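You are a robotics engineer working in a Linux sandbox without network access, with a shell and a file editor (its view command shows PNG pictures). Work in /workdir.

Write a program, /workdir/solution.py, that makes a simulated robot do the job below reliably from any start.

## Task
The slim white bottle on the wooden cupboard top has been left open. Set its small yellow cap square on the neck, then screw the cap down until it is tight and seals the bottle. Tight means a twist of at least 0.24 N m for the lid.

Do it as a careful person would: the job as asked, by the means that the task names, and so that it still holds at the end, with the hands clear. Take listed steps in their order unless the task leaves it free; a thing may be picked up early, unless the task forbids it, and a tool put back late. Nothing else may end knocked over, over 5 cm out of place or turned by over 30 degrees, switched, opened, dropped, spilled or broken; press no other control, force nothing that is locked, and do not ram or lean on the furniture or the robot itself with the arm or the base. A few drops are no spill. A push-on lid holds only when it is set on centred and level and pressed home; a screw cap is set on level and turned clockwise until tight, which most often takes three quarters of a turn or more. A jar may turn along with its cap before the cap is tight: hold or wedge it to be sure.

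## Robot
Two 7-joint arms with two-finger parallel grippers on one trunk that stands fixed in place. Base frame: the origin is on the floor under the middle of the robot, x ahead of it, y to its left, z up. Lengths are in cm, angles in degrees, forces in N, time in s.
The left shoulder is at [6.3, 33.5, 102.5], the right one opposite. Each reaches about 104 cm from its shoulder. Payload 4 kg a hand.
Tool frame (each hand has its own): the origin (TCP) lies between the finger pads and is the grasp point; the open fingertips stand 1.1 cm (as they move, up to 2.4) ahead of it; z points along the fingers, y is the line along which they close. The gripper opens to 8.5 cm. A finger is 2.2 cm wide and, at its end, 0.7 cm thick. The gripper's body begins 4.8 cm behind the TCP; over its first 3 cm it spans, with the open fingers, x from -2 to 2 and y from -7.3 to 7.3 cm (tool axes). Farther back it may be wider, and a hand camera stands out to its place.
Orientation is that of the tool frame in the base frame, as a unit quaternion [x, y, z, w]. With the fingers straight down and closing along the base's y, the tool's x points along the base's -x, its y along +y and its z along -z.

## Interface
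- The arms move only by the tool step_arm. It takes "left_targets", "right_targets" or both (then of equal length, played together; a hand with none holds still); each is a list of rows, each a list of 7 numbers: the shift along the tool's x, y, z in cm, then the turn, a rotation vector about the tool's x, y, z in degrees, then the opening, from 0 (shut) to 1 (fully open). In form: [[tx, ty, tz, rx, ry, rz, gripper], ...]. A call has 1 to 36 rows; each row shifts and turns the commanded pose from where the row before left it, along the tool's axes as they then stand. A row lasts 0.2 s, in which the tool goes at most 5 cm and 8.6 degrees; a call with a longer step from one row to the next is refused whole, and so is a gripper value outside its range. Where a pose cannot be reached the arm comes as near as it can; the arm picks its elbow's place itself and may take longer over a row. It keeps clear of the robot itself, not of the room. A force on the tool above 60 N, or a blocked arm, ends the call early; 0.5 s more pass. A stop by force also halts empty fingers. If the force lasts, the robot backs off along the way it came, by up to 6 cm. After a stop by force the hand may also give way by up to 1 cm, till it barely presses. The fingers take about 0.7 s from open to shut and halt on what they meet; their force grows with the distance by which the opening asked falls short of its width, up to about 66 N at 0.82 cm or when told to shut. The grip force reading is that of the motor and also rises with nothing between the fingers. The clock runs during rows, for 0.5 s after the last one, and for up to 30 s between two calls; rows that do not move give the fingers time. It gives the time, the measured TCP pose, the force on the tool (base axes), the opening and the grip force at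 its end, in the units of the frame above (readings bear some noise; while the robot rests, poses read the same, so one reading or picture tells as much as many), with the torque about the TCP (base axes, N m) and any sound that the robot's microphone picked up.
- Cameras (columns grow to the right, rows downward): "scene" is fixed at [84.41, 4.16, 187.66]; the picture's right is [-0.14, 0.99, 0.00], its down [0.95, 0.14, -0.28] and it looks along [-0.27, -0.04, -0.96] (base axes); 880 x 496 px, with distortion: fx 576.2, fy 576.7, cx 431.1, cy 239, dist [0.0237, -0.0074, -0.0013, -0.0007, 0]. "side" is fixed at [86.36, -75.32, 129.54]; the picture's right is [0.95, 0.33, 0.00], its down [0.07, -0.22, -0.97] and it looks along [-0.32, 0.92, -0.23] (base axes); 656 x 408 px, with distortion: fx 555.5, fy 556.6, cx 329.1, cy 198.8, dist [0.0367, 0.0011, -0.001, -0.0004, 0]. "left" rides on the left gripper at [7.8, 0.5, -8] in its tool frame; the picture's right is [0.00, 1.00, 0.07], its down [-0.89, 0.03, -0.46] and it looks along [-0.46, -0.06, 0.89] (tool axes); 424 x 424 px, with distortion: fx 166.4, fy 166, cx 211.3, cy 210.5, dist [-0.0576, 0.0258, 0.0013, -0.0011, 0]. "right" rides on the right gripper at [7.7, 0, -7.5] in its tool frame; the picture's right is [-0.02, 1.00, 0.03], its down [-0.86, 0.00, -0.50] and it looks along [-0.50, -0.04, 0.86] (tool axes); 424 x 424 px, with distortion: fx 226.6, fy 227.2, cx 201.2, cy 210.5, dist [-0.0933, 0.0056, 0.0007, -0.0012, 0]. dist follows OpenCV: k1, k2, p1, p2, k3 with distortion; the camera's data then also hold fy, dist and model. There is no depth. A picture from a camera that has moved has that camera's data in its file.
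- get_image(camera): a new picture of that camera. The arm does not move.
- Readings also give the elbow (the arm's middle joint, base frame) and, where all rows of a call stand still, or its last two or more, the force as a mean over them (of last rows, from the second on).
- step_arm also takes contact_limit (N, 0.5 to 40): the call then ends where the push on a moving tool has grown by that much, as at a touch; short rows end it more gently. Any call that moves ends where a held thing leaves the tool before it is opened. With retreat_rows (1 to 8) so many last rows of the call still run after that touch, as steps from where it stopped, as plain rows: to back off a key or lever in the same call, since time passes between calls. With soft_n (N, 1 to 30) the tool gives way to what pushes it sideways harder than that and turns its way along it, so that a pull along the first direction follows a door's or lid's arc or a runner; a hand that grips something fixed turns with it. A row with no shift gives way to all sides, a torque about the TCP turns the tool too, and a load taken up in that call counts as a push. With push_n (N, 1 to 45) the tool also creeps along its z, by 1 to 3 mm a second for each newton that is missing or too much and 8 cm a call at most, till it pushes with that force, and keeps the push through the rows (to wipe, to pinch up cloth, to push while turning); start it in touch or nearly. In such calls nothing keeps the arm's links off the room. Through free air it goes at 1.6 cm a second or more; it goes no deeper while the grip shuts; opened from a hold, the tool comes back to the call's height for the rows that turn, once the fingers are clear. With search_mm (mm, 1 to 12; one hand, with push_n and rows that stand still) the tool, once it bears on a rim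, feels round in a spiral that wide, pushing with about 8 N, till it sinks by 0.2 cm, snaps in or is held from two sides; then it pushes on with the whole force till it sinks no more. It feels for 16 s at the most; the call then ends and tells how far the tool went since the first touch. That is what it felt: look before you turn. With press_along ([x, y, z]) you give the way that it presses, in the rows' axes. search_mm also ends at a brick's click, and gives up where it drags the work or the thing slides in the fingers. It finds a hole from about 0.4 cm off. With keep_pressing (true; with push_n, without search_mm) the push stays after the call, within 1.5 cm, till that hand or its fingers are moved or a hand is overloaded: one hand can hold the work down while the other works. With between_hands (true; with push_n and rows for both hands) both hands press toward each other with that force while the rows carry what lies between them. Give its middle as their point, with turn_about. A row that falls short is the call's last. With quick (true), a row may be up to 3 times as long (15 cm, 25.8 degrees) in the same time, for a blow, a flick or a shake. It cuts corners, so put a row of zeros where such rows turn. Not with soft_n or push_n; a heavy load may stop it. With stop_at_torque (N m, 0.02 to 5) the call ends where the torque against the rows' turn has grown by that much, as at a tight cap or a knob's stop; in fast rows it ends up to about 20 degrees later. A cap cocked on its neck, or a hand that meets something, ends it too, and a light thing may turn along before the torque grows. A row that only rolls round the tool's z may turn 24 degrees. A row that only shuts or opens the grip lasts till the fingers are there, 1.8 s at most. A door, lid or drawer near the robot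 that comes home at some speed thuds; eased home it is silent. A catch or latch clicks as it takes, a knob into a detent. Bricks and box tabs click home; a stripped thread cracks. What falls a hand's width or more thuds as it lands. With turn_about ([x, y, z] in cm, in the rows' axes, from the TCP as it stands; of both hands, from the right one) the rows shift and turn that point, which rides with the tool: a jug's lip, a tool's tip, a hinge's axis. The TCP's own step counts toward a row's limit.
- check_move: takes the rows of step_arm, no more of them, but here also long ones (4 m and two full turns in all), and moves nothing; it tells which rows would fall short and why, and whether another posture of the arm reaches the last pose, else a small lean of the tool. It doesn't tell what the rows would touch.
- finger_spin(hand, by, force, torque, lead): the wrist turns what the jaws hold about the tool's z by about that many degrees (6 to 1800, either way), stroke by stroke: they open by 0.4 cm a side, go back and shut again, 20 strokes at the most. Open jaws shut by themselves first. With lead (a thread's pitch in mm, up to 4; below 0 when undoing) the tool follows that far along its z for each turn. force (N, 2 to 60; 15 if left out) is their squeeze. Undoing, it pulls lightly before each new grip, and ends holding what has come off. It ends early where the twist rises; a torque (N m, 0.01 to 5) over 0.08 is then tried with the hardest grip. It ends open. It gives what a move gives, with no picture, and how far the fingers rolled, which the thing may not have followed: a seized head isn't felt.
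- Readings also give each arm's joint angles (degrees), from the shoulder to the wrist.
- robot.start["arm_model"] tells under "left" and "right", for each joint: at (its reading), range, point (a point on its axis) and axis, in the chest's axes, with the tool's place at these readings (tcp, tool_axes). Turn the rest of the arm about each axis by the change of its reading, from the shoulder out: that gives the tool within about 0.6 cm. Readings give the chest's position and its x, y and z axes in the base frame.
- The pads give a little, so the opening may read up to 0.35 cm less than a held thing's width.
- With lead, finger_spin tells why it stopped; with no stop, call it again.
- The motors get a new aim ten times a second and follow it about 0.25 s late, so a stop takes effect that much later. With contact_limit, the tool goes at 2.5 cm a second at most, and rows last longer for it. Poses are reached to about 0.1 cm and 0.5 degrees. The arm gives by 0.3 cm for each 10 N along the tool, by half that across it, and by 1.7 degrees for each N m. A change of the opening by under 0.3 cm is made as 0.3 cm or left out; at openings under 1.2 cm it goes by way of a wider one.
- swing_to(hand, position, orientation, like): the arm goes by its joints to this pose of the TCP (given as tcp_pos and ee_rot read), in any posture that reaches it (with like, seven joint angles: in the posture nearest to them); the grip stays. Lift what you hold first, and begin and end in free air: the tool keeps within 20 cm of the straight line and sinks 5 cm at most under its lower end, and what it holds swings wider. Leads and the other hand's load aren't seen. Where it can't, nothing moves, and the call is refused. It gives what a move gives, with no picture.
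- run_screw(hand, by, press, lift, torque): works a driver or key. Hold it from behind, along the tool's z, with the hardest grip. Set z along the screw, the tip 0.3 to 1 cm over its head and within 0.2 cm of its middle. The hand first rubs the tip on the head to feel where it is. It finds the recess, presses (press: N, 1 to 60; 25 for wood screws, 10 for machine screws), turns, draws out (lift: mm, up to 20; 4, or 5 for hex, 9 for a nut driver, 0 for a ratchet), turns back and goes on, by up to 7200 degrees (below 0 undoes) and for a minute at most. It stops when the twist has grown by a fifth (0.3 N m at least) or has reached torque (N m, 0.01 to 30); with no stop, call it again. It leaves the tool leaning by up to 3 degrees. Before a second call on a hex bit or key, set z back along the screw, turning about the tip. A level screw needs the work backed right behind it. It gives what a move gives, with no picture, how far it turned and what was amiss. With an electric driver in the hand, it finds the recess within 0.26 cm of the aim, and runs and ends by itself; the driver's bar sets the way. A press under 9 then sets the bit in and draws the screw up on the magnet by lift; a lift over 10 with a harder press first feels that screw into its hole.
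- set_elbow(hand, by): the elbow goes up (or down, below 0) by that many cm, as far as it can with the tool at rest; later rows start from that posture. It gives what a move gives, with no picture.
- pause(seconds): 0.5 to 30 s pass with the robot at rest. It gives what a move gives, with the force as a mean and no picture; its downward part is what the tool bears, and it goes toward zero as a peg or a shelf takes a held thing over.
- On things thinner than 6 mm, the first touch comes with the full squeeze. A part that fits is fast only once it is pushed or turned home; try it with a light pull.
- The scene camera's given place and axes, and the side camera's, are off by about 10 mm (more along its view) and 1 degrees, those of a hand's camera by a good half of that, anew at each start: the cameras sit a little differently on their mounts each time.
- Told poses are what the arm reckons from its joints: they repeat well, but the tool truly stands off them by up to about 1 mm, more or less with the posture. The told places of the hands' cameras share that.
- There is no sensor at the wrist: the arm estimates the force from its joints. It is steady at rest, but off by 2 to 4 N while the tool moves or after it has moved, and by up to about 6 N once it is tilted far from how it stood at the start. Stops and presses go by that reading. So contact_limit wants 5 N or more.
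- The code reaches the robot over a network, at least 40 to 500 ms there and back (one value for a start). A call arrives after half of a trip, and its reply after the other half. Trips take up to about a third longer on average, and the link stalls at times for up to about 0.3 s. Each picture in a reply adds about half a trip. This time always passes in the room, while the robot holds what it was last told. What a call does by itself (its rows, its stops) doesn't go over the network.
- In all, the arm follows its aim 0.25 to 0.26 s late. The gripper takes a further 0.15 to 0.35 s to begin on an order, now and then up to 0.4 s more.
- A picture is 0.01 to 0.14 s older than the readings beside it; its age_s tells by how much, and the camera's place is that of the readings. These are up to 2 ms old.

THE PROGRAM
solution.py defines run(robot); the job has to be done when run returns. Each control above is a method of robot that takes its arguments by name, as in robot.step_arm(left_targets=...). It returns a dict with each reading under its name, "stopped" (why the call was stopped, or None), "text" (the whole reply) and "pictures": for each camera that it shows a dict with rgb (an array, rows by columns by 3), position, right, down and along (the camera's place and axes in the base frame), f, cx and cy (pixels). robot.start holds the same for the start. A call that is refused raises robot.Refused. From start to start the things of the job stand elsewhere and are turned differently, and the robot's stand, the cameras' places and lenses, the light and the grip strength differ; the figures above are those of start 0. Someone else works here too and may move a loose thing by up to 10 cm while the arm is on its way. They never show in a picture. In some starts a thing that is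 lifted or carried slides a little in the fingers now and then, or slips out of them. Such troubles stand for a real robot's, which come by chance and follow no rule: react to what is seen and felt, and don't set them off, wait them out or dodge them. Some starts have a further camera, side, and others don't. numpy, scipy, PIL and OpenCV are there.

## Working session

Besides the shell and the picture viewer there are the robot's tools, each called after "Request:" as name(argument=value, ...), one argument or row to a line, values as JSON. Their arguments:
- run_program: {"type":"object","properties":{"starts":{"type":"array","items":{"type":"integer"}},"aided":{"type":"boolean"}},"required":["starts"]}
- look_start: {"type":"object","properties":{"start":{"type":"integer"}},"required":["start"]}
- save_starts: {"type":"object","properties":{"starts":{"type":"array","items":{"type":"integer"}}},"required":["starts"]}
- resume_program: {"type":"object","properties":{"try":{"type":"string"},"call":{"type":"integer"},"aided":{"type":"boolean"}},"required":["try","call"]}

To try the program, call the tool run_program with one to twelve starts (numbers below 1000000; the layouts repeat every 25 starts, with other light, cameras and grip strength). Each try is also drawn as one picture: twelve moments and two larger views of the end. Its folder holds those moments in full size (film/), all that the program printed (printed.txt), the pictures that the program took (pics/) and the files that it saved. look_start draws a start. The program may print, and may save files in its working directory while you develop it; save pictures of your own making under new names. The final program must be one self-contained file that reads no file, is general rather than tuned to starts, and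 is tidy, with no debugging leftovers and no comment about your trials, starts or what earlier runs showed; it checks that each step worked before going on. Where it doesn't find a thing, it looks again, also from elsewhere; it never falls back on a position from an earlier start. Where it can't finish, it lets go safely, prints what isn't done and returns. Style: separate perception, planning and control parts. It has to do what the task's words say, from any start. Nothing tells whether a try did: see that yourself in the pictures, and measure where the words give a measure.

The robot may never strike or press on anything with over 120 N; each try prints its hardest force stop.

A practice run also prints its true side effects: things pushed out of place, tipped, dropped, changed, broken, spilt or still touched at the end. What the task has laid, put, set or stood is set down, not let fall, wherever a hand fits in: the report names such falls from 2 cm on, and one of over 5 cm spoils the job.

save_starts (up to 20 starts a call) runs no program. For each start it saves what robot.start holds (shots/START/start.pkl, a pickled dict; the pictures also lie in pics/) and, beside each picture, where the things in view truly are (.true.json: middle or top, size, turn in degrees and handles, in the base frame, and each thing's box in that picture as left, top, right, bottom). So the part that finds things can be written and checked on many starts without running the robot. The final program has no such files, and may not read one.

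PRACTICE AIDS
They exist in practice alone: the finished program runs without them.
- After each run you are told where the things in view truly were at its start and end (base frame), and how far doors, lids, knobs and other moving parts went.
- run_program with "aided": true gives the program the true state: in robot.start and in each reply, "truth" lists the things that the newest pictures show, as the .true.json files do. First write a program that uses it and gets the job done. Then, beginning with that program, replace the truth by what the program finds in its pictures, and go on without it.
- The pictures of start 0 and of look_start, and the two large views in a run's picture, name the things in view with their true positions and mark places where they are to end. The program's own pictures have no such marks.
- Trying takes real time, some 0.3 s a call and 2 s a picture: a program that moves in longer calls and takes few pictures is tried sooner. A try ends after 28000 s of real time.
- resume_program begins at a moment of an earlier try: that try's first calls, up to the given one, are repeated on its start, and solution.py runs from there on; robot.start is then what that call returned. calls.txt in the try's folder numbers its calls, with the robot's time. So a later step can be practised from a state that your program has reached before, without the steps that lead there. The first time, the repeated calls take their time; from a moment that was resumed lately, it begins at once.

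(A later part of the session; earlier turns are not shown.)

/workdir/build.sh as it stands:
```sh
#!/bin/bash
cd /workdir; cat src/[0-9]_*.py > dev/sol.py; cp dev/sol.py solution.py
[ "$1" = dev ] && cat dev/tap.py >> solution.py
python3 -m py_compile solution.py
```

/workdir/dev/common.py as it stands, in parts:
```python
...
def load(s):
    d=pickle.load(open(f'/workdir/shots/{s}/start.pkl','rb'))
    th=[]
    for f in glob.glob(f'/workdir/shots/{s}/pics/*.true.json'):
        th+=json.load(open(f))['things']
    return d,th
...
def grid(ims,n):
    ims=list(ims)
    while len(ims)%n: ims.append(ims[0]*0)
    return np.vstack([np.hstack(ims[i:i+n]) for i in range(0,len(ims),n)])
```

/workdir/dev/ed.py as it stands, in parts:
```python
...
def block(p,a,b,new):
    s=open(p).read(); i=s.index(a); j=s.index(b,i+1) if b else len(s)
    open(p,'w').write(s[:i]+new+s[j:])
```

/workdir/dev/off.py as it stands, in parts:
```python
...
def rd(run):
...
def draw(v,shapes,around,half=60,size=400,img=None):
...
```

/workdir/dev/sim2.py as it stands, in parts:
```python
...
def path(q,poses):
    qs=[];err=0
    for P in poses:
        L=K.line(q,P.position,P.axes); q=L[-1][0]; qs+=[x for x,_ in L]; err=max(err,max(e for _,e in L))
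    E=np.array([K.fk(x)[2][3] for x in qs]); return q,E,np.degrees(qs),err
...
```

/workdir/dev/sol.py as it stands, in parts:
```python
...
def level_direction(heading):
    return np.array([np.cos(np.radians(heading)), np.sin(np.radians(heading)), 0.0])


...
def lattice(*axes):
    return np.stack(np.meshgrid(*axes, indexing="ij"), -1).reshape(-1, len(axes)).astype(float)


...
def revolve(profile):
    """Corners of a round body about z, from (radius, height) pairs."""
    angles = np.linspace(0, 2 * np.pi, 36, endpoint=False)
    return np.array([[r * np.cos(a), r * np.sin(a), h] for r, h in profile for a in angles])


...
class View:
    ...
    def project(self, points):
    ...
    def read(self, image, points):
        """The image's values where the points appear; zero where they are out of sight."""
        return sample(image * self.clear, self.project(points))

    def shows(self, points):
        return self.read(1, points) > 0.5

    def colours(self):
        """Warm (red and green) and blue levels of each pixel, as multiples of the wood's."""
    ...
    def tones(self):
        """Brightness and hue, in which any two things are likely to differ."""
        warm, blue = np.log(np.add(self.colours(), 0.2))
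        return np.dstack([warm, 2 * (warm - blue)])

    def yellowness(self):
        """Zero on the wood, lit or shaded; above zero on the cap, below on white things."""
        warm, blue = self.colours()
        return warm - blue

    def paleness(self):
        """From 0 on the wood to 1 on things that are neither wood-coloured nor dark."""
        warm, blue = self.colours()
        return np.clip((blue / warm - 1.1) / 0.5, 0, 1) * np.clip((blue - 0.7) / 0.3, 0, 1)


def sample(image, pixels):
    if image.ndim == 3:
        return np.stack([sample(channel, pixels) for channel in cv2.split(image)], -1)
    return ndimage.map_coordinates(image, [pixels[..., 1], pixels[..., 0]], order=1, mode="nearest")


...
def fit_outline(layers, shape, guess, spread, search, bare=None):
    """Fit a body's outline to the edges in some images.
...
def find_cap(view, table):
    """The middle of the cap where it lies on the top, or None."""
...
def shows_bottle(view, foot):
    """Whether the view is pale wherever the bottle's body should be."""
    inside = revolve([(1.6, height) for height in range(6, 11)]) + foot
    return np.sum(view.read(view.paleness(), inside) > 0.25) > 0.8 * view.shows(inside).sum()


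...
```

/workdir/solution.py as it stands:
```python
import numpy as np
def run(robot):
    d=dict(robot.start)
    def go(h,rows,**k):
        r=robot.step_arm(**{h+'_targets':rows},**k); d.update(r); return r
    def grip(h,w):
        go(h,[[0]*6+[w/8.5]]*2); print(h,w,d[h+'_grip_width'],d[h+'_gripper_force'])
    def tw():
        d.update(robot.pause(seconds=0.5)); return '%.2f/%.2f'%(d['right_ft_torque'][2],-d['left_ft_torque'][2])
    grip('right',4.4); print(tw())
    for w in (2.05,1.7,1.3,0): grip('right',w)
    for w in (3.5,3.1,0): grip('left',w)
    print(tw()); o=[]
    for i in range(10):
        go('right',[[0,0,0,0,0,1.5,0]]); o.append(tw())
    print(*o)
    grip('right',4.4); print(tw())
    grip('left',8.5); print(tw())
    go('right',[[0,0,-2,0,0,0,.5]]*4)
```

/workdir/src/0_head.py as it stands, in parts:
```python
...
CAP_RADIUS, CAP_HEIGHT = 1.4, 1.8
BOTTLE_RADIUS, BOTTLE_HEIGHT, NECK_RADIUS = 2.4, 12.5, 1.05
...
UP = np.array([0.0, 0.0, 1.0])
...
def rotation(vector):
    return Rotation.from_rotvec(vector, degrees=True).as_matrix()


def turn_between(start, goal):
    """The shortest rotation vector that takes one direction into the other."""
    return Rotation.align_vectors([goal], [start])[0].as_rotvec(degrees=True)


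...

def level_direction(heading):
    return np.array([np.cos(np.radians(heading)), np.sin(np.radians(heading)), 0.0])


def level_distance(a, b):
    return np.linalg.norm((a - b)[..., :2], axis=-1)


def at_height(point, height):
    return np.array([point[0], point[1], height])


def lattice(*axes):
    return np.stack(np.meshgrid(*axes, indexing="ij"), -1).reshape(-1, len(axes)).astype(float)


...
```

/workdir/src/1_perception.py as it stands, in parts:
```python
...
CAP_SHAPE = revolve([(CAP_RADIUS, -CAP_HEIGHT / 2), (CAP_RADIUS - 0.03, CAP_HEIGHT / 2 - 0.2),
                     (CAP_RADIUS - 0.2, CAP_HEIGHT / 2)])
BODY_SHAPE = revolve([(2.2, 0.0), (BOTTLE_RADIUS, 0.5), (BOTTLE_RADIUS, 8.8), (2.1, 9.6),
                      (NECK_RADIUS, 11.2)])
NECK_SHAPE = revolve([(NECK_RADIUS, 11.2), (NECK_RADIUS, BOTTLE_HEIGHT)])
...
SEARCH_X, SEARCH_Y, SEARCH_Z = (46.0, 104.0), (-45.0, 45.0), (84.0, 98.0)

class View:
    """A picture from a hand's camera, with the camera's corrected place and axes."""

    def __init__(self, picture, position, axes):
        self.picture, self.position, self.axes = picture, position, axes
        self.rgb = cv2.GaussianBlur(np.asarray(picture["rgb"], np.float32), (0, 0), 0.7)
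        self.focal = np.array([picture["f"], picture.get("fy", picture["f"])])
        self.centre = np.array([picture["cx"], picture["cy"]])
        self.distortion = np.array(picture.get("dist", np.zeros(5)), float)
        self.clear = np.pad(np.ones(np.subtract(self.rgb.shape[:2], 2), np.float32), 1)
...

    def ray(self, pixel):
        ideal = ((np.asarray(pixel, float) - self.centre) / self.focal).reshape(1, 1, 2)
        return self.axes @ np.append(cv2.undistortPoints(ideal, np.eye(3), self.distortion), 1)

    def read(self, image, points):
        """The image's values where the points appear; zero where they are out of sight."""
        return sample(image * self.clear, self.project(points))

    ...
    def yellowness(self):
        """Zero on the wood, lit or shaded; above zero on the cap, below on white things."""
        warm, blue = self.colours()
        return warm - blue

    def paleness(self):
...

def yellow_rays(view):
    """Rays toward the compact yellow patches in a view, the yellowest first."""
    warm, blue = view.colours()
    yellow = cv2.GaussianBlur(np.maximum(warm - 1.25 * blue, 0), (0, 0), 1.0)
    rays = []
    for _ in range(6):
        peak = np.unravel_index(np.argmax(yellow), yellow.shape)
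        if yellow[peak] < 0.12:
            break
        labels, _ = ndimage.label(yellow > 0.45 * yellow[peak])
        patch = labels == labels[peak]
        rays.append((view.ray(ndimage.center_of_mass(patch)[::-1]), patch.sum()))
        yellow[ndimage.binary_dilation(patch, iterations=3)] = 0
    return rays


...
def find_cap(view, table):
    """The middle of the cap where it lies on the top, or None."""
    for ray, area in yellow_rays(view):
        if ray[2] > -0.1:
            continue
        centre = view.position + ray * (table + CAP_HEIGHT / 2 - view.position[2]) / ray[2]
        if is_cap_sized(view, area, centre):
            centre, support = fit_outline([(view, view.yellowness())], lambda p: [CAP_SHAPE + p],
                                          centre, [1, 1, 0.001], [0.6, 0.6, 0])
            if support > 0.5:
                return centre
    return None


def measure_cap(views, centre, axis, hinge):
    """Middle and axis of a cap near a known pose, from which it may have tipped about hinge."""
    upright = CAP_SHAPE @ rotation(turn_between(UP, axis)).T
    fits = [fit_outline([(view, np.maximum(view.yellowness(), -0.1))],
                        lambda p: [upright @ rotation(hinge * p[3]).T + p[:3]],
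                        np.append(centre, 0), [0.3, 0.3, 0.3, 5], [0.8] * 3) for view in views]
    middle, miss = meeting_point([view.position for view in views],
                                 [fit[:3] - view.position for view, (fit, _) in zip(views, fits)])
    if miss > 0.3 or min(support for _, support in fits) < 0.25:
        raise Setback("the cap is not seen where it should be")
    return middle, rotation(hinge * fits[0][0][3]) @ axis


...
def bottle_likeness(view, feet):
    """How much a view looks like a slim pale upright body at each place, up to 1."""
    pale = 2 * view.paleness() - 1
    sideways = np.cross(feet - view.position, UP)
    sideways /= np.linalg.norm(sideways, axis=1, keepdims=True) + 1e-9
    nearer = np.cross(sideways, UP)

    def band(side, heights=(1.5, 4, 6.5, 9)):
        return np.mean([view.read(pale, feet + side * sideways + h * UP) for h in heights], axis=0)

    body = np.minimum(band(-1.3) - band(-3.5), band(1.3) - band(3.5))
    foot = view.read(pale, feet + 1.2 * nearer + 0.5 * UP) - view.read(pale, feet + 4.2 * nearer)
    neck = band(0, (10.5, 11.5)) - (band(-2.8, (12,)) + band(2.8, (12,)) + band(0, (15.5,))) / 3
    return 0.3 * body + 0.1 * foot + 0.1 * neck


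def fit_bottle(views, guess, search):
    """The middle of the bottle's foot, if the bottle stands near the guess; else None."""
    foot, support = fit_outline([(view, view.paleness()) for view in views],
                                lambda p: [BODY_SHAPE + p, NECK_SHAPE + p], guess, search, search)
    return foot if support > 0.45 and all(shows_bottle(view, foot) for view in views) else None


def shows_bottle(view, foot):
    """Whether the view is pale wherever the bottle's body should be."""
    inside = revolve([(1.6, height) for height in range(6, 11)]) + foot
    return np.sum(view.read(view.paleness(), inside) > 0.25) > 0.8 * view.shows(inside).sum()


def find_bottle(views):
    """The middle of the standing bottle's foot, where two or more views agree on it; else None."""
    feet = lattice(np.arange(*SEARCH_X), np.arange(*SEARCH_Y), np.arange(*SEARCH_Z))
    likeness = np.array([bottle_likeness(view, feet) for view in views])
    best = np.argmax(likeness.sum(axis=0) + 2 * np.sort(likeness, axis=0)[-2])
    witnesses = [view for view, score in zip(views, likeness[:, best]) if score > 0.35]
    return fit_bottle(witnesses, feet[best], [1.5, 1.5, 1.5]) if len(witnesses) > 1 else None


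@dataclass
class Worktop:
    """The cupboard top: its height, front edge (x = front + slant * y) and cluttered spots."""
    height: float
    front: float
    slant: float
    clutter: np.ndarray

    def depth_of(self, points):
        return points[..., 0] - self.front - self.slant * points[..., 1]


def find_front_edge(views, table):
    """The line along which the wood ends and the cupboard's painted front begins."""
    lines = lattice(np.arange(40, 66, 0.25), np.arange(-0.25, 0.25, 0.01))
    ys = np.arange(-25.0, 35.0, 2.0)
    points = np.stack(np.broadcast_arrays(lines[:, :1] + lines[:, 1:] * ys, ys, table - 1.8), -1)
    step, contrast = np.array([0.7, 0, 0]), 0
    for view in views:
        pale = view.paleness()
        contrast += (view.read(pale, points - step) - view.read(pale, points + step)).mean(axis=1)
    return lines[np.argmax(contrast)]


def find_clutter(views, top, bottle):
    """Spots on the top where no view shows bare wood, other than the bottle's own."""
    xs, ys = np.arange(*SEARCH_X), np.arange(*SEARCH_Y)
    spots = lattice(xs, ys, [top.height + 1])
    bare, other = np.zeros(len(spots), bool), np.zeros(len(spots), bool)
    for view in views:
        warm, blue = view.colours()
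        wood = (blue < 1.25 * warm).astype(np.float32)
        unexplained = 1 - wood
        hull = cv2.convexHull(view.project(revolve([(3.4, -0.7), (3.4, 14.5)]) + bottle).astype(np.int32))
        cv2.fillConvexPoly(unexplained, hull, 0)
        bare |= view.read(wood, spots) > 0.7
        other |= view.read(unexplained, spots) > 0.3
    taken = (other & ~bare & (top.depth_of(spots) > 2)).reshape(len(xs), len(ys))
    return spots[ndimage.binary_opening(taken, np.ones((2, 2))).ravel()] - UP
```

View /tmp/o.png

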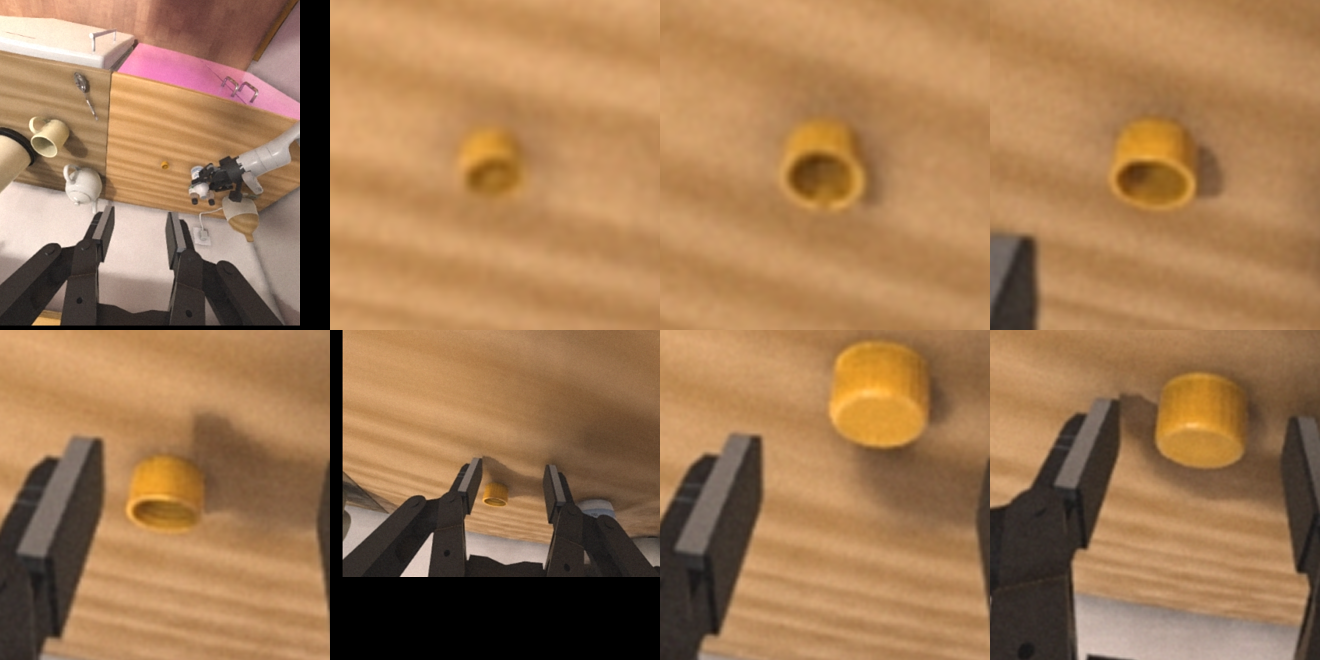

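```bash
cd /workdir/dev; cat > cache.py <<'E'
import re,os,pickle,glob,sys
from off import *
def tagged(run):
    """views with .step = name of the Job method in which they were taken"""
    V=rd(run); step=None; k=0
    for l in open(f'/workdir/runs/{run}/log.txt'):
        if l.startswith('>> '): step=l[3:].strip()
        m=re.match(r' #\d+ shot (\d+)',l)
        if m: V[int(m[1])].step=step; V[int(m[1])].name=f'{run[4:]}:{m[1]}'
    return V
RUNS=sorted(os.path.basename(r) for r in glob.glob('/workdir/runs/01[345]_*'))
E
cat > t4.py <<'E'
from cache import *
from multiprocessing import Pool
def f(r):
    out=[]
    for v in tagged(r):
        if v.step in('seek_cap','sight_cap') and v.cap is not None:
            c=find_cap(v,v.cap[2]-.9)
            if c is None or np.linalg.norm(c-v.cap)>.6:
                w,b=v.colours()
                out.append((v.name,c if c is None else c-v.cap,[draw(v,[],v.cap,90,220,i) for i in (None,v.yellowness()+.3,(w-b)/(w+.1)+.3)]))
    return out
O=sum(Pool(8).map(f,RUNS),[])
for o in O: print(o[:2])
cv2.imwrite('/tmp/o.png',grid(sum((o[2] for o in O),[]),6))
E
nproc; python3 t4.py
```

```text
2
('start1:11', array([-0.71, -0.02, -0.  ]))
('start1:15', None)
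('start1:16', None)
('start4:11', array([-0.69, -0.13, -0.  ]))
('start12:11', array([-0.6 , -0.01, -0.  ]))
('start15:16', None)
('start16:15', None)
('start16:16', None)
```

View /tmp/o.png

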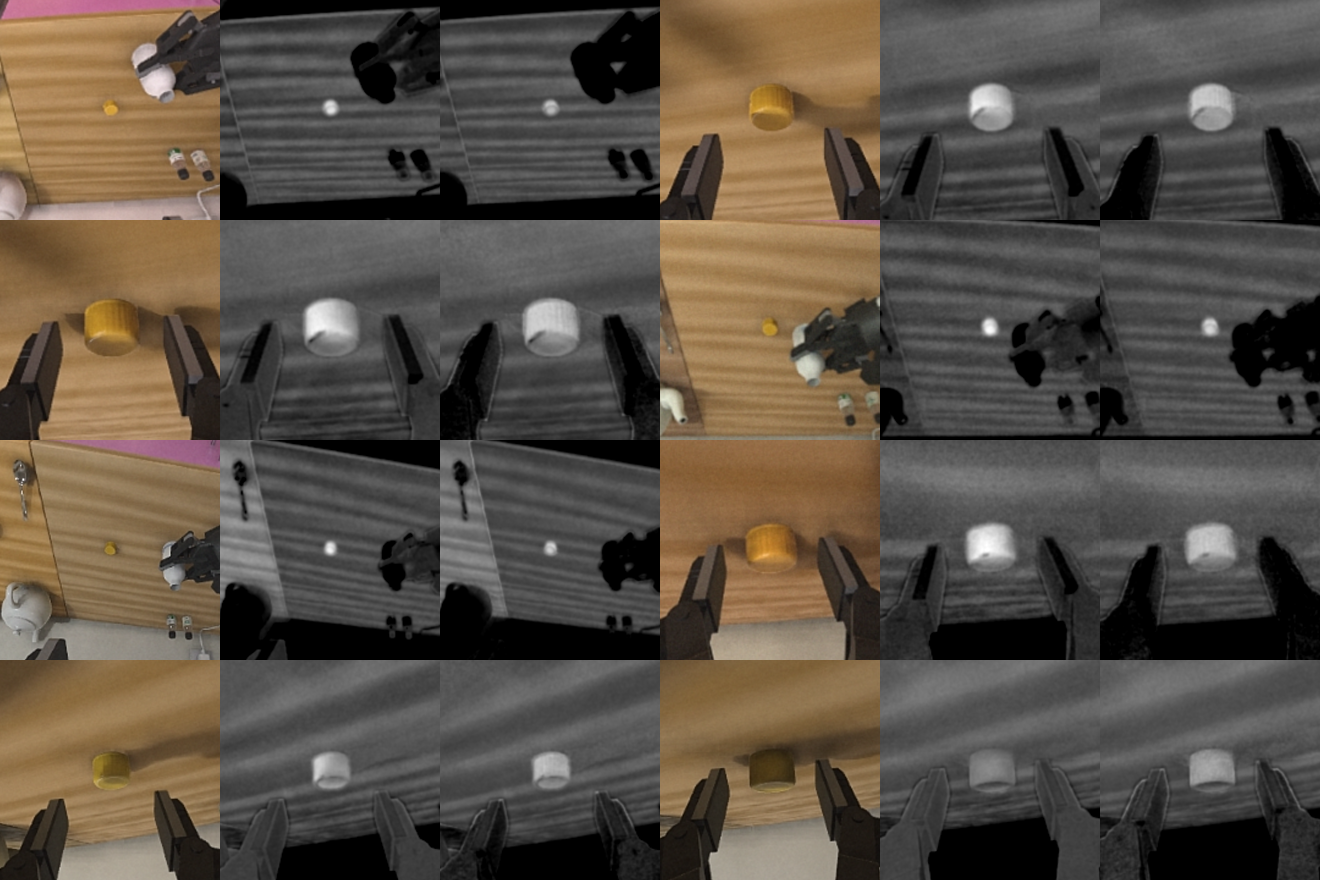

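```bash
cd /workdir/dev; cat >> cache.py <<'E'
import off
_f=off.find_mount_error
def _cached(vs,o):
    key='/tmp/mount_%d.pk'%int(np.asarray(vs[0].picture['rgb'],np.int64).sum())
    if not os.path.exists(key): pickle.dump(_f(vs,o),open(key,'wb'))
    return pickle.load(open(key,'rb'))
off.find_mount_error=_cached
E
cat > t5.py <<'E'
from cache import *
ims=[]; rng=np.random.default_rng(0)
for r in RUNS:
    line=r[4:]
    for v in tagged(r):
        if v.step=='sight_bottle' and v.foot is not None:
            g=v.foot+rng.normal(0,.4,3); S=[1.8,1.8,1]
            a,s=fit_outline([(v,v.paleness())],lambda p:[BODY_SHAPE+p,NECK_SHAPE+p],g,S,S)
            b,t=fit_outline([(v,v.tones())],lambda p:[BODY_SHAPE+p,NECK_SHAPE+p],g,S,S)
            ok=shows_bottle(v,a)
            line+=' | %.1f %.2f, %.1f %.2f%s'%(np.linalg.norm(a-v.foot),s,np.linalg.norm(b-v.foot),t,'' if ok else ' NO')
            if s<.47 or not ok: ims+=[draw(v,[(BODY_SHAPE+p,(0,0,255))] if i is not None else [],v.foot+8*UP,120,220,i) for p,i in ((a,None),(a,v.paleness()),(b,v.tones()[...,0]*.7+.4))]
    print(line)
cv2.imwrite('/tmp/o.png',grid(ims,6))
E
python3 t5.py
```

```text
start0 | 0.3 0.89, 0.2 0.87 | 0.3 0.88, 0.3 0.88 | 0.3 0.53, 0.3 0.85 | 0.3 0.50, 0.2 0.77 | 0.3 0.68, 0.2 0.74
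start1 | 0.5 0.89, 0.3 0.85 | 0.4 0.81, 0.2 0.79 | 0.2 0.67, 0.1 0.67 | 0.1 0.58, 0.1 0.55 | 0.2 0.46, 0.1 0.55
start21 | 0.2 0.92, 0.1 0.91 | 0.3 0.94, 0.2 0.94 | 0.2 0.80, 0.1 0.92 | 0.0 0.67, 0.1 0.72 | 0.2 0.75, 0.1 0.80 | 0.1 0.61, 0.1 0.80
start2 | 0.2 0.85, 0.1 0.90 | 0.2 0.83, 0.2 0.94 | 0.1 0.71, 0.1 0.91 | 0.1 0.66, 0.1 0.71 | 0.1 0.70, 0.1 0.73
start4 | 0.4 0.63, 0.2 0.81 | 0.1 0.68, 0.2 0.88 | 0.1 0.60, 0.1 0.89 | 0.1 0.53, 0.2 0.77 | 0.0 0.61, 0.1 0.74
start5 | 0.2 0.73, 0.2 0.90 | 0.2 0.65, 0.1 0.88 NO | 0.1 0.64, 0.1 0.74 | 0.1 0.60, 0.1 0.78 | 0.1 0.62, 0.1 0.74 NO
start6 | 0.3 0.90, 0.1 0.90 | 0.2 0.89, 0.2 0.97 | 0.1 0.67, 0.2 0.85 | 0.1 0.63, 0.1 0.84 | 0.1 0.79, 0.1 0.82
start7 | 0.4 0.85, 0.4 0.91 | 0.2 0.88, 0.2 0.94 | 0.2 0.85, 0.2 0.92 | 0.1 0.78, 0.1 0.91 | 0.2 0.80, 0.1 0.85
start8 | 0.1 0.89, 0.1 0.85 | 0.1 0.86, 0.1 0.90 | 0.1 0.82, 0.0 0.85 | 0.1 0.70, 0.1 0.79 | 0.1 0.58, 0.1 0.78
start10 | 0.4 0.86, 0.3 0.93 | 0.5 0.86, 0.4 0.94 | 0.3 0.66, 0.3 0.92 | 0.2 0.67, 0.2 0.74
start11 | 0.6 0.81, 0.4 0.86 | 0.3 0.84, 0.2 0.95 | 0.2 0.65, 0.2 0.77 | 0.1 0.65, 0.1 0.72 | 0.1 0.66, 0.1 0.84
start12 | 0.2 0.76, 0.3 0.89 | 0.1 0.70, 0.1 0.92 | 0.2 0.66, 0.0 0.92 | 0.1 0.56, 0.1 0.88 | 0.1 0.63, 0.1 0.86
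start13 | 0.2 0.91, 0.3 0.89 | 0.1 0.60, 0.1 0.91 | 0.1 0.46, 0.2 0.79 | 0.1 0.38, 0.1 0.70 | 0.1 0.61, 0.1 0.75
start14 | 0.4 0.87, 0.2 0.92 | 0.2 0.89, 0.2 0.93 | 0.2 0.93, 0.2 0.93 | 0.1 0.79, 0.1 0.76 | 0.1 0.74, 0.1 0.80
start15 | 0.3 0.80, 0.1 0.83 | 0.4 0.85, 0.2 0.96 | 0.4 0.73, 0.2 0.86 | 0.3 0.64, 0.1 0.89 | 0.1 0.64, 0.0 0.78
start16 | 0.2 0.77, 0.3 0.92 | 0.2 0.81, 0.1 0.94 | 0.1 0.85, 0.1 0.84 | 0.1 0.80, 0.1 0.85 | 0.1 0.70, 0.1 0.83
start17 | 0.4 0.89, 0.2 0.89 | 0.1 0.81, 0.2 0.89 | 0.1 0.67, 0.2 0.76 | 0.2 0.69, 0.2 0.66 | 0.2 0.67, 0.1 0.72
start18 | 0.2 0.85, 0.2 0.90 | 0.1 0.88, 0.1 0.90 | 0.1 0.79, 0.1 0.90 | 0.2 0.69, 0.2 0.75 | 0.2 0.70, 0.2 0.80
start20 | 0.5 0.77, 0.1 0.90 | 0.3 0.88, 0.2 0.90 | 0.2 0.90, 0.1 0.89 | 0.1 0.73, 0.1 0.80 | 0.1 0.67, 0.1 0.75
start22 | 0.3 0.87, 0.1 0.91 | 0.2 0.90, 0.1 0.91 | 0.1 0.83, 0.1 0.91 | 0.1 0.78, 0.0 0.81 | 0.1 0.79, 0.1 0.80
start9 | 0.2 0.90, 0.2 0.90 | 0.1 0.91, 0.2 0.92 | 0.1 0.59, 0.2 0.88 | 0.1 0.73, 0.1 0.78 | 0.1 0.58, 0.1 0.73
```

View /tmp/o.png

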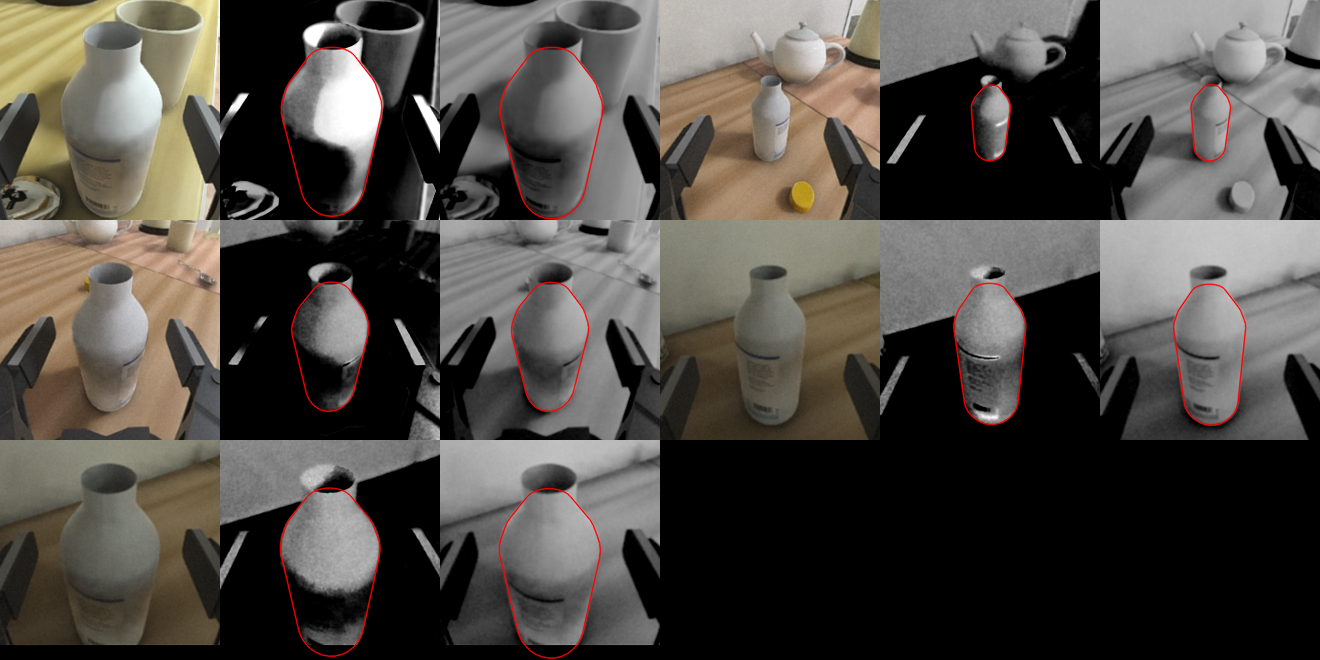

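```bash
cd /workdir/dev; cat > t5.py <<'E'
from cache import *
rng=np.random.default_rng(0); R=[]
def pale(v,foot):
    P=revolve([(1.3,h) for h in (8,9,10)])+foot
    w,b=v.colours(); return np.median(v.read(b/w,P))
for r in RUNS:
    for v in tagged(r):
        if v.step=='sight_bottle' and v.foot is not None:
            T=v.tones(); S=[1.8,1.8,1]
            for d in (0.5,1.5,2.5,3.5,5,7,9):
                g=v.foot+d*level_direction(rng.uniform(0,360))
                try: b,t=fit_outline([(v,T)],lambda p:[BODY_SHAPE+p,NECK_SHAPE+p],g,S,S)
                except Exception as e: print(repr(e)); continue
                R.append((d,np.linalg.norm(b-v.foot),t,pale(v,b)))
R=np.array(R); good=R[:,1]<.7
print('good',np.percentile(R[good,2],[0,1,5,50]),np.percentile(R[good,3],[0,1,5,50]),[good[R[:,0]==d].mean().round(2) for d in (.5,1.5,2.5,3.5)])
B=R[~good]; print(len(B)); print(B[np.argsort(-B[:,2])[:12]].T)
E
python3 t5.py
```

```text
good [0.5  0.55 0.7  0.86] [1.35 1.36 1.39 1.51] [np.float64(1.0), np.float64(1.0), np.float64(0.99), np.float64(0.45)]
367
[[ 9.    3.5   5.    7.    5.    3.5   5.    9.    7.    3.5   5.    5.  ]
 [ 9.81  1.67  1.62  0.75  1.25  5.05  4.65 10.26  8.01  4.67  4.65  5.11]
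 [ 0.75  0.66  0.65  0.49  0.49  0.48  0.46  0.46  0.44  0.44  0.42  0.42]
 [ 0.    1.39  1.39  1.58  1.52  0.    1.02  0.96  0.    0.99  0.99  1.02]]
```

```bash
cd /workdir/dev; cat > t6.py <<'E'
from cache import *
ims=[]
for r in RUNS[1::4]:
    V=rd(r); z=V[4].foot[2]
    xs,ys=np.arange(104,44,-.5),np.arange(45,-55,-.5)
    P=lattice(xs,ys,[z+.5]).reshape(len(xs),len(ys),3)
    up=lambda a: cv2.resize(a if a.ndim==3 else cv2.cvtColor(np.clip(a*255,0,255).astype(np.uint8),cv2.COLOR_GRAY2BGR),None,fx=1.4,fy=1.4)
    for v in V[5:7]:
        px=v.project(P)
        ims.append(up((sample(v.rgb,px)*v.shows(P)[...,None])[...,::-1].astype(np.uint8)))
        T=sample(v.tones(),px)
        ims.append(up(T[...,1]*.7+.6))
    g=ndimage.gaussian_gradient_magnitude(T[...,0],.7)
    ims.append(up(g*6))
cv2.imwrite('/tmp/o.png',grid(ims,5))
E
python3 t6.py
```

```text
(no output)
```

View /tmp/o.png

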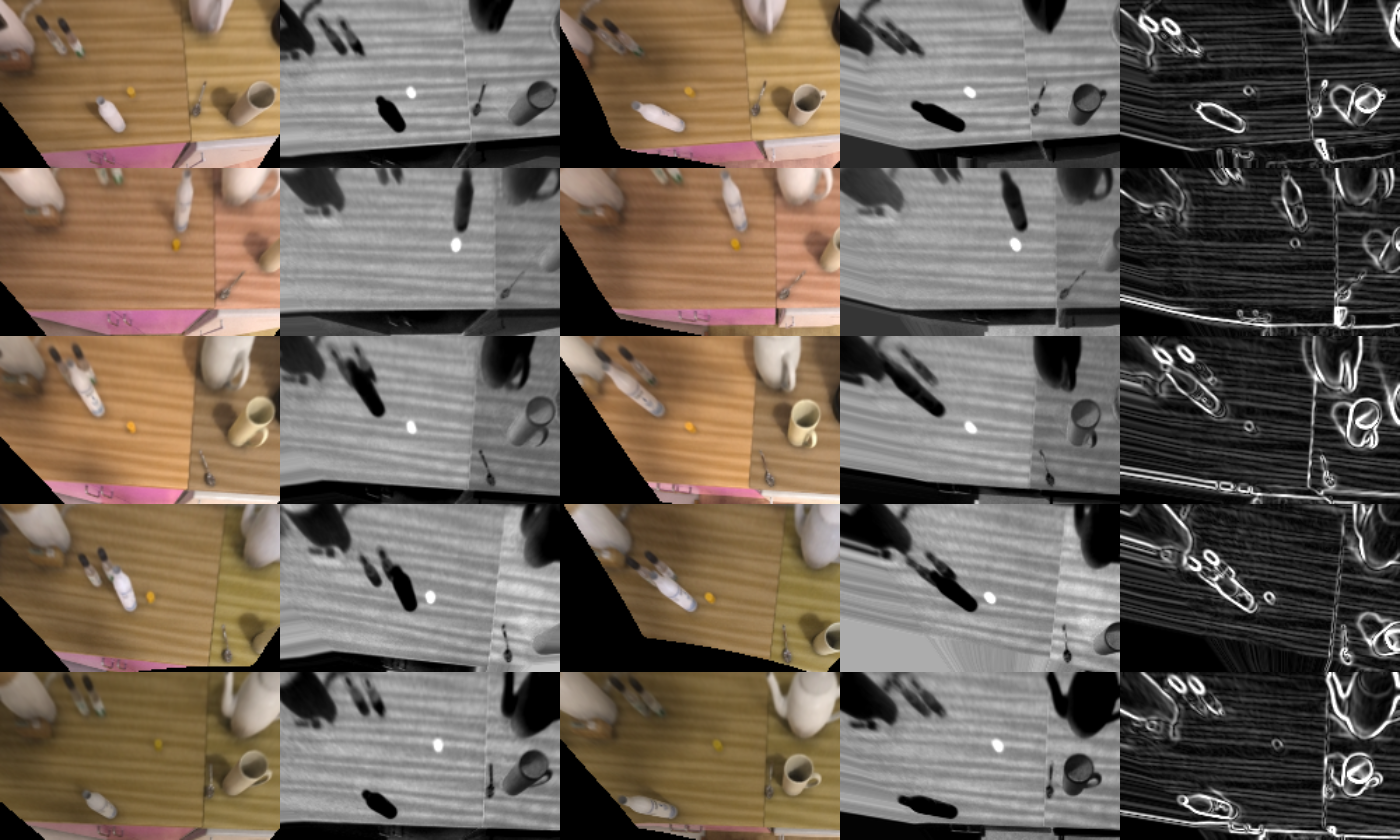

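```bash
cd /workdir; cp -r src /tmp/src_v1; cat > /tmp/e1.py <<'E'
import sys; sys.path.insert(0,'dev'); from ed import *
P='src/1_perception.py'
sub('src/0_head.py',('''def level_direction(heading):''','''def wrapped(angle):
    return (angle + 180) % 360 - 180


def level_direction(heading):'''),
('''def lattice(*axes):''','''def unit(vectors):
    return vectors / (np.linalg.norm(vectors, axis=-1, keepdims=True) + 1e-9)


def lattice(*axes):'''))
sub(P,('''class View:
''','''@dataclass
class Cap:
    """The cap's middle, and the direction from there to its closed end."""
    middle: np.ndarray
    axis: np.ndarray

    @property
    def upright(self):
        return self.axis[2] > 0.7


@dataclass
class Worktop:
    """The cupboard top. Its front edge is x = a + b y, its right end y = a + b x, for pairs (a, b)."""
    height: float
    front: np.ndarray
    end: np.ndarray
    clutter: np.ndarray = None

    def depth_of(self, points):
        return points[..., 0] - self.front[0] - self.front[1] * points[..., 1]

    def inset_of(self, points):
        return points[..., 1] - self.end[0] - self.end[1] * points[..., 0]


def lies_on_side(axis):
    return abs(axis[2]) < 0.7


def rest_height(axis):
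    return CAP_RADIUS if lies_on_side(axis) else CAP_HEIGHT / 2


def along(shape, axis):
    return shape @ rotation(turn_between(UP, axis)).T


class View:
'''),
('''        """Zero on the wood, lit or shaded; above zero on the cap, below on white things."""
        warm, blue = self.colours()
        return warm - blue
''','''        """Zero on the wood, lit or shaded; above zero on the cap, just below on other things."""
        warm, blue = self.colours()
        return np.maximum((warm - blue) / (warm + 0.15), -0.1)
'''),
('''np.maximum(view.yellowness(), -0.1)''','view.yellowness()'),
('''def measure_cap(views, centre, axis, hinge):
    """Middle and axis of a cap near a known pose, from which it may have tipped about hinge."""
    upright = CAP_SHAPE @ rotation(turn_between(UP, axis)).T
''','''def measure_cap(views, guess, hinge):
    """The cap, held or on the neck, near a guess from which it may have tipped about hinge."""
    corners = along(CAP_SHAPE, guess.axis)
'''),
('[upright @ rotation(hinge','[corners @ rotation(hinge'),('np.append(centre, 0)','np.append(guess.middle, 0)'),
('return middle, rotation(hinge * fits[0][0][3]) @ axis','return Cap(middle, rotation(hinge * fits[0][0][3]) @ guess.axis)'),
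('''    sideways = np.cross(feet - view.position, UP)
    sideways /= np.linalg.norm(sideways, axis=1, keepdims=True) + 1e-9
''','''    sideways = unit(np.cross(feet - view.position, UP))
'''))
block(P,'    def ray(self, pixel):','    def read(self','')
block(P,'def yellow_rays(view):','def measure_cap(','''def spot_cap(view, table):
    """Roughly where a cap-sized yellow patch lies on the top, or None."""
    spots = lattice(np.arange(*SEARCH_X, 0.4), np.arange(*SEARCH_Y, 0.4), [table + 1.1])
    yellow, sight = view.yellowness(), unit(spots - view.position)
    down = unit(np.cross(sight, view.axes[:, 0]))
    right = np.cross(down, sight)

    def ring(radius):
        return np.sort([view.read(yellow, spots + radius * (np.cos(a) * right + np.sin(a) * down))
                        for a in np.radians(range(0, 360, 45))], axis=0)

    likeness = ring(0.6).mean(axis=0) - np.maximum(ring(2.4)[-2], 0)
    return spots[np.argmax(likeness)] if likeness.max() > 0.17 else None


def fit_cap(view, table, spot, axis):
    """A cap that rests on the top near a spot, and the share of its outline that is seen."""
    sight, corners = spot - view.position, along(CAP_SHAPE, axis)
    middle = view.position + sight * (table + rest_height(axis) - view.position[2]) / sight[2]
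    fit, support = fit_outline([(view, view.yellowness())], lambda p: [corners @ rotation(p[3] * UP).T + p[:3]],
                               np.append(middle, 0), [1, 1, 0.001, 20], [0.8, 0.8, 0])
    return Cap(fit[:3], rotation(fit[3] * UP) @ axis), support


def find_cap(view, table, axis):
    """The cap where it rests on the top, about along a known axis; or None."""
    spot = spot_cap(view, table)
    if spot is None:
        return None
    cap, support = fit_cap(view, table, spot, axis)
    return cap if support > 0.5 else None


def closedness(view, cap):
    """Evidence that the cap's axis points to its closed end: the open end is dark within its rim."""
    facing = unit(view.position - cap.middle) @ cap.axis
    warm, end = view.colours()[0], np.sign(facing) * CAP_HEIGHT / 2

    def brightness(radii):
        return view.read(warm, along(revolve([(radius, end) for radius in radii]), cap.axis) + cap.middle)

    evenness = np.percentile(brightness([0.3, 0.55, 0.8]), 25) / (np.median(brightness([1.2])) + 1e-9)
    return facing * np.clip(evenness - 0.8, -0.15, 0.15)


def find_cap_lie(views, table):
    """The cap as it rests on the top, on either end or on its side; or None.

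    The last view should look down on it steeply.
    """
    sightings = [(view, spot) for view in views if (spot := spot_cap(view, table)) is not None]
    if len(sightings) < 2:
        return None
    steep, spot = sightings[-1]
    sideways, _ = max((fit_cap(steep, table, spot, level_direction(heading)) for heading in range(0, 180, 30)),
                      key=lambda fit: fit[1])
    fits = max(([fit_cap(view, table, spot, axis) for view, spot in sightings] for axis in (UP, sideways.axis)),
               key=lambda fits: sum(support for _, support in fits))
    cap, support = fits[-1]
    evidence = sum(closedness(view, fit) for (view, _), (fit, _) in zip(sightings, fits))
    return Cap(cap.middle, cap.axis if evidence > 0 else -cap.axis) if support > 0.5 else None


def shows_cap_on(view, foot):
    """Whether the view is yellow where a cap on the bottle would be."""
    return np.median(view.read(view.yellowness(), revolve([(0.6, BOTTLE_HEIGHT + 0.8)]) + foot)) > 0.15


''')
block(P,'def fit_bottle(','def find_bottle(','''def fit_bottle(views, guess, search):
    """The middle of the bottle's foot, if the bottle stands near the guess; else None."""
    layers = [(view, view.tones()) for view in views]
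    for _ in range(2):
        foot, support = fit_outline(layers, lambda p: [BODY_SHAPE + p, NECK_SHAPE + p], guess, search, search)
        if level_distance(foot, guess) < 1.2:
            break
        guess = at_height(foot, guess[2])
    return foot if support > 0.45 and all(shows_bottle(view, foot) for view in views) else None


def shows_bottle(view, foot):
    """Whether the view is whiter than wood where the bottle's shoulder should be."""
    warm, blue = view.colours()
    return np.median(view.read(blue / warm, revolve([(1.3, 8), (1.3, 9), (1.3, 10)]) + foot)) > 1.18


''')
s=open(P).read(); i=s.rindex('@dataclass\nclass Worktop')
open(P,'w').write(s[:i]+'''def find_front_edge(views, table):
    """The line along which the wood ends and the cupboard's painted front begins."""
    lines = lattice(np.arange(40, 66, 0.25), np.arange(-0.25, 0.25, 0.01))
    ys = np.arange(-25.0, 35.0, 2.0)
    points = np.stack(np.broadcast_arrays(lines[:, :1] + lines[:, 1:] * ys, ys, table - 1.8), -1)
    step, score = np.array([0.7, 0, 0]), 0
    for view in views:
        pale = view.paleness()
        score += (view.read(pale, points - step) - view.read(pale, points + step)).mean(axis=1)
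    return lines[np.argmax(score)]


def find_right_end(views, bottle):
    """The seam, to the right of the bottle, where the cupboard top meets the next one."""
    lines = lattice(np.arange(SEARCH_Y[0], bottle[1] - 1, 0.25), np.arange(-0.25, 0.25, 0.01))
    lines[:, 0] -= lines[:, 1] * bottle[0]
    xs = np.arange(60.0, 95.0, 1.5)
    points = np.stack(np.broadcast_arrays(xs, lines[:, :1] + lines[:, 1:] * xs, bottle[2]), -1)
    score = 0
    for view in views:
        before, on, beyond = (sample(view.tones(), view.project(points + [0, dy, 0])) for dy in (0.7, 0, -0.7))
        score += np.median(np.linalg.norm(on - before, axis=2) + np.linalg.norm(on - beyond, axis=2), axis=1)
    return lines[np.argmax(score)] if score.max() > 0.1 * len(views) else np.array([SEARCH_Y[0], 0])


def find_clutter(views, top, bottle):
    """Spots on the top where no view shows bare wood, other than the bottle's own."""
    xs, ys = np.arange(*SEARCH_X), np.arange(*SEARCH_Y)
    spots = lattice(xs, ys, [top.height + 1])
    inside, beyond = top.depth_of(spots) > 2, top.inset_of(spots) < 0
    bare, other = np.zeros(len(spots), bool), np.zeros(len(spots), bool)
    for view in views:
        warm, blue = view.colours()
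        blueness, unexplained = view.read(blue / warm, spots), np.ones_like(warm)
        hull = cv2.convexHull(view.project(revolve([(3.4, -0.7), (3.4, 14.5)]) + bottle).astype(np.int32))
        cv2.fillConvexPoly(unexplained, hull, 0)
        for board in (beyond, ~beyond):
            seen = board & inside & view.shows(spots)
            if seen.sum() > 300:
                wood = blueness < 1.25 * np.percentile(blueness[seen], 30)
                bare |= seen & wood
                other |= seen & ~wood & (view.read(unexplained, spots) > 0.5)
    taken = (other & ~bare).reshape(len(xs), len(ys))
    return spots[ndimage.binary_opening(taken, np.ones((2, 2))).ravel()] - UP


def find_worktop(side_view, top_views, bottle):
    top = Worktop(bottle[2], find_front_edge(top_views, bottle[2]), find_right_end(top_views, bottle))
    top.clutter = find_clutter([side_view, *top_views], top, bottle)
    return top


''')
E
python3 /tmp/e1.py; ./build.sh dev; cd dev; cat > t2.py <<'E'
from cache import *
import time
ims=[]; T={}
for r in RUNS+['012_start3','012_start19']:
    V=rd(r); foot=find_bottle(V[4:7]); z=foot[2]; t=time.time()
    top=find_worktop(V[4],V[5:7],foot); cap=[v.cap for v in V if v.cap is not None][0]
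    print(r[4:],foot-V[4].foot,'end',top.end[0]+70*top.end[1],top.end[1],top.front,'inset %.1f %.1f'%(top.inset_of(foot),top.inset_of(cap)),'%.1fs'%(time.time()-t)); T[r[9:]]=(top,foot,cap)
    xs,ys=np.arange(104,44,-.4),np.arange(42,-46,-.4)
    P=lattice(xs,ys,[z]).reshape(len(xs),len(ys),3); v=V[5]
    im=(sample(v.rgb,v.project(P))*v.shows(P)[...,None])[...,::-1].astype(np.uint8).copy()
    for c in top.clutter: cv2.circle(im,(int((42-c[1])*2.5),int((104-c[0])*2.5)),0,(0,0,255),-1)
    im[abs(top.depth_of(P))<.2]=(255,0,0); im[(abs(top.inset_of(P))<.2)&(P[...,0]%8<4)]=(255,0,0); ims.append(im)
cv2.imwrite('/tmp/o.png',grid(ims,6)); pickle.dump(T,open('tops.pk','wb'))
E
python3 t2.py | cut -c1-120 | sed -E 's/([0-9]\.[0-9]{2})[0-9]+/\1/g'
```

```text
start0 [-0.35  0.09 -0.14] end -28.84 0.02 [51.75 -0.03] inset 24.3 15.4 0.2s
start1 [-0.57 -0.08  0.21] end -21.90 0.08 [52.5  -0.06] inset 25.6 20.1 0.2s
start21 [ 0.2  -0.16 -0.31] end -7.56 -0.06 [57.5   0.07] inset 14.9 13.7 0.2s
start2 [-0.19 -0.07 -0.24] end -25.27 0.15 [48.   -0.05] inset 31.1 17.4 0.2s
start4 [-0.33  0.13 -0.35] end -26.80 0.04 [52.5  -0.03] inset 24.5 17.6 0.2s
start5 [-0.12  0.12 -0.09] end -31.89 0.01 [54.25 -0.01] inset 12.5 14.0 0.2s
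start6 [ 0.25 -0.31 -0.09] end -28.54 -0.05 [52.    0.05] inset 13.6 15.0 0.2s
start7 [-0.01  0.14  0.18] end -38.22 -0.07 [53.5   0.09] inset 18.6 15.3 0.2s
start8 [-0.17 -0.18  0.17] end -31.70 -0.08 [48.25  0.09] inset 14.5 12.3 0.2s
start10 [ 0.04 -0.33  0.07] end -23.52 -0.05 [51.5   0.07] inset 34.3 22.1 0.2s
start11 [ 0.21 -0.36 -0.12] end -35.54 -0.03 [55.25  0.05] inset 17.2 14.9 0.2s
start12 [-0.34  0.18 -0.18] end -33.65 -0.02 [54.5   0.03] inset 30.1 15.0 0.2s
start13 [ 0.49 -0.04 -0.55] end -23.25 2.22e-16 [48.  0.] inset 27.7 22.9 0.2s
start14 [ 0.18 -0.11 -0.16] end -32.17 -0.10 [49.5  0.1] inset 30.9 23.8 0.2s
start15 [ 0.25 -0.22 -0.22] end -14.85 0.11 [48.25 -0.12] inset 17.1 19.1 0.2s
start16 [ 0.17  0.01 -0.55] end -19.50 0.09 [50.25 -0.08] inset 29.2 21.5 0.2s
start17 [-0.07 -0.2  -0.07] end -23.25 2.22e-16 [46.75  0.  ] inset 32.3 18.3 0.2s
start18 [ 0.09  0.12 -0.24] end -28.37 -0.03 [50.    0.03] inset 33.9 17.5 0.2s
start20 [0.09 0.03 0.22] end -17.91 0.08 [48.25 -0.07] inset 24.2 22.6 0.2s
start22 [-0.05 -0.15 -0.2 ] end -29.66 -0.07 [48.    0.08] inset 32.2 22.4 0.2s
start9 [ 0.28 -0.28 -0.12] end -30.98 -0.10 [49.75  0.1 ] inset 20.5 15.8 0.2s
start3 [-0.14 -0.11 -0.21] end -31.45 -0.10 [50.5   0.11] inset 14.4 21.6 0.2s
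start19 [-0.25 -0.04 -0.  ] end -16.25 0.11 [52.75 -0.12] inset 25.9 22.4 0.3s
```

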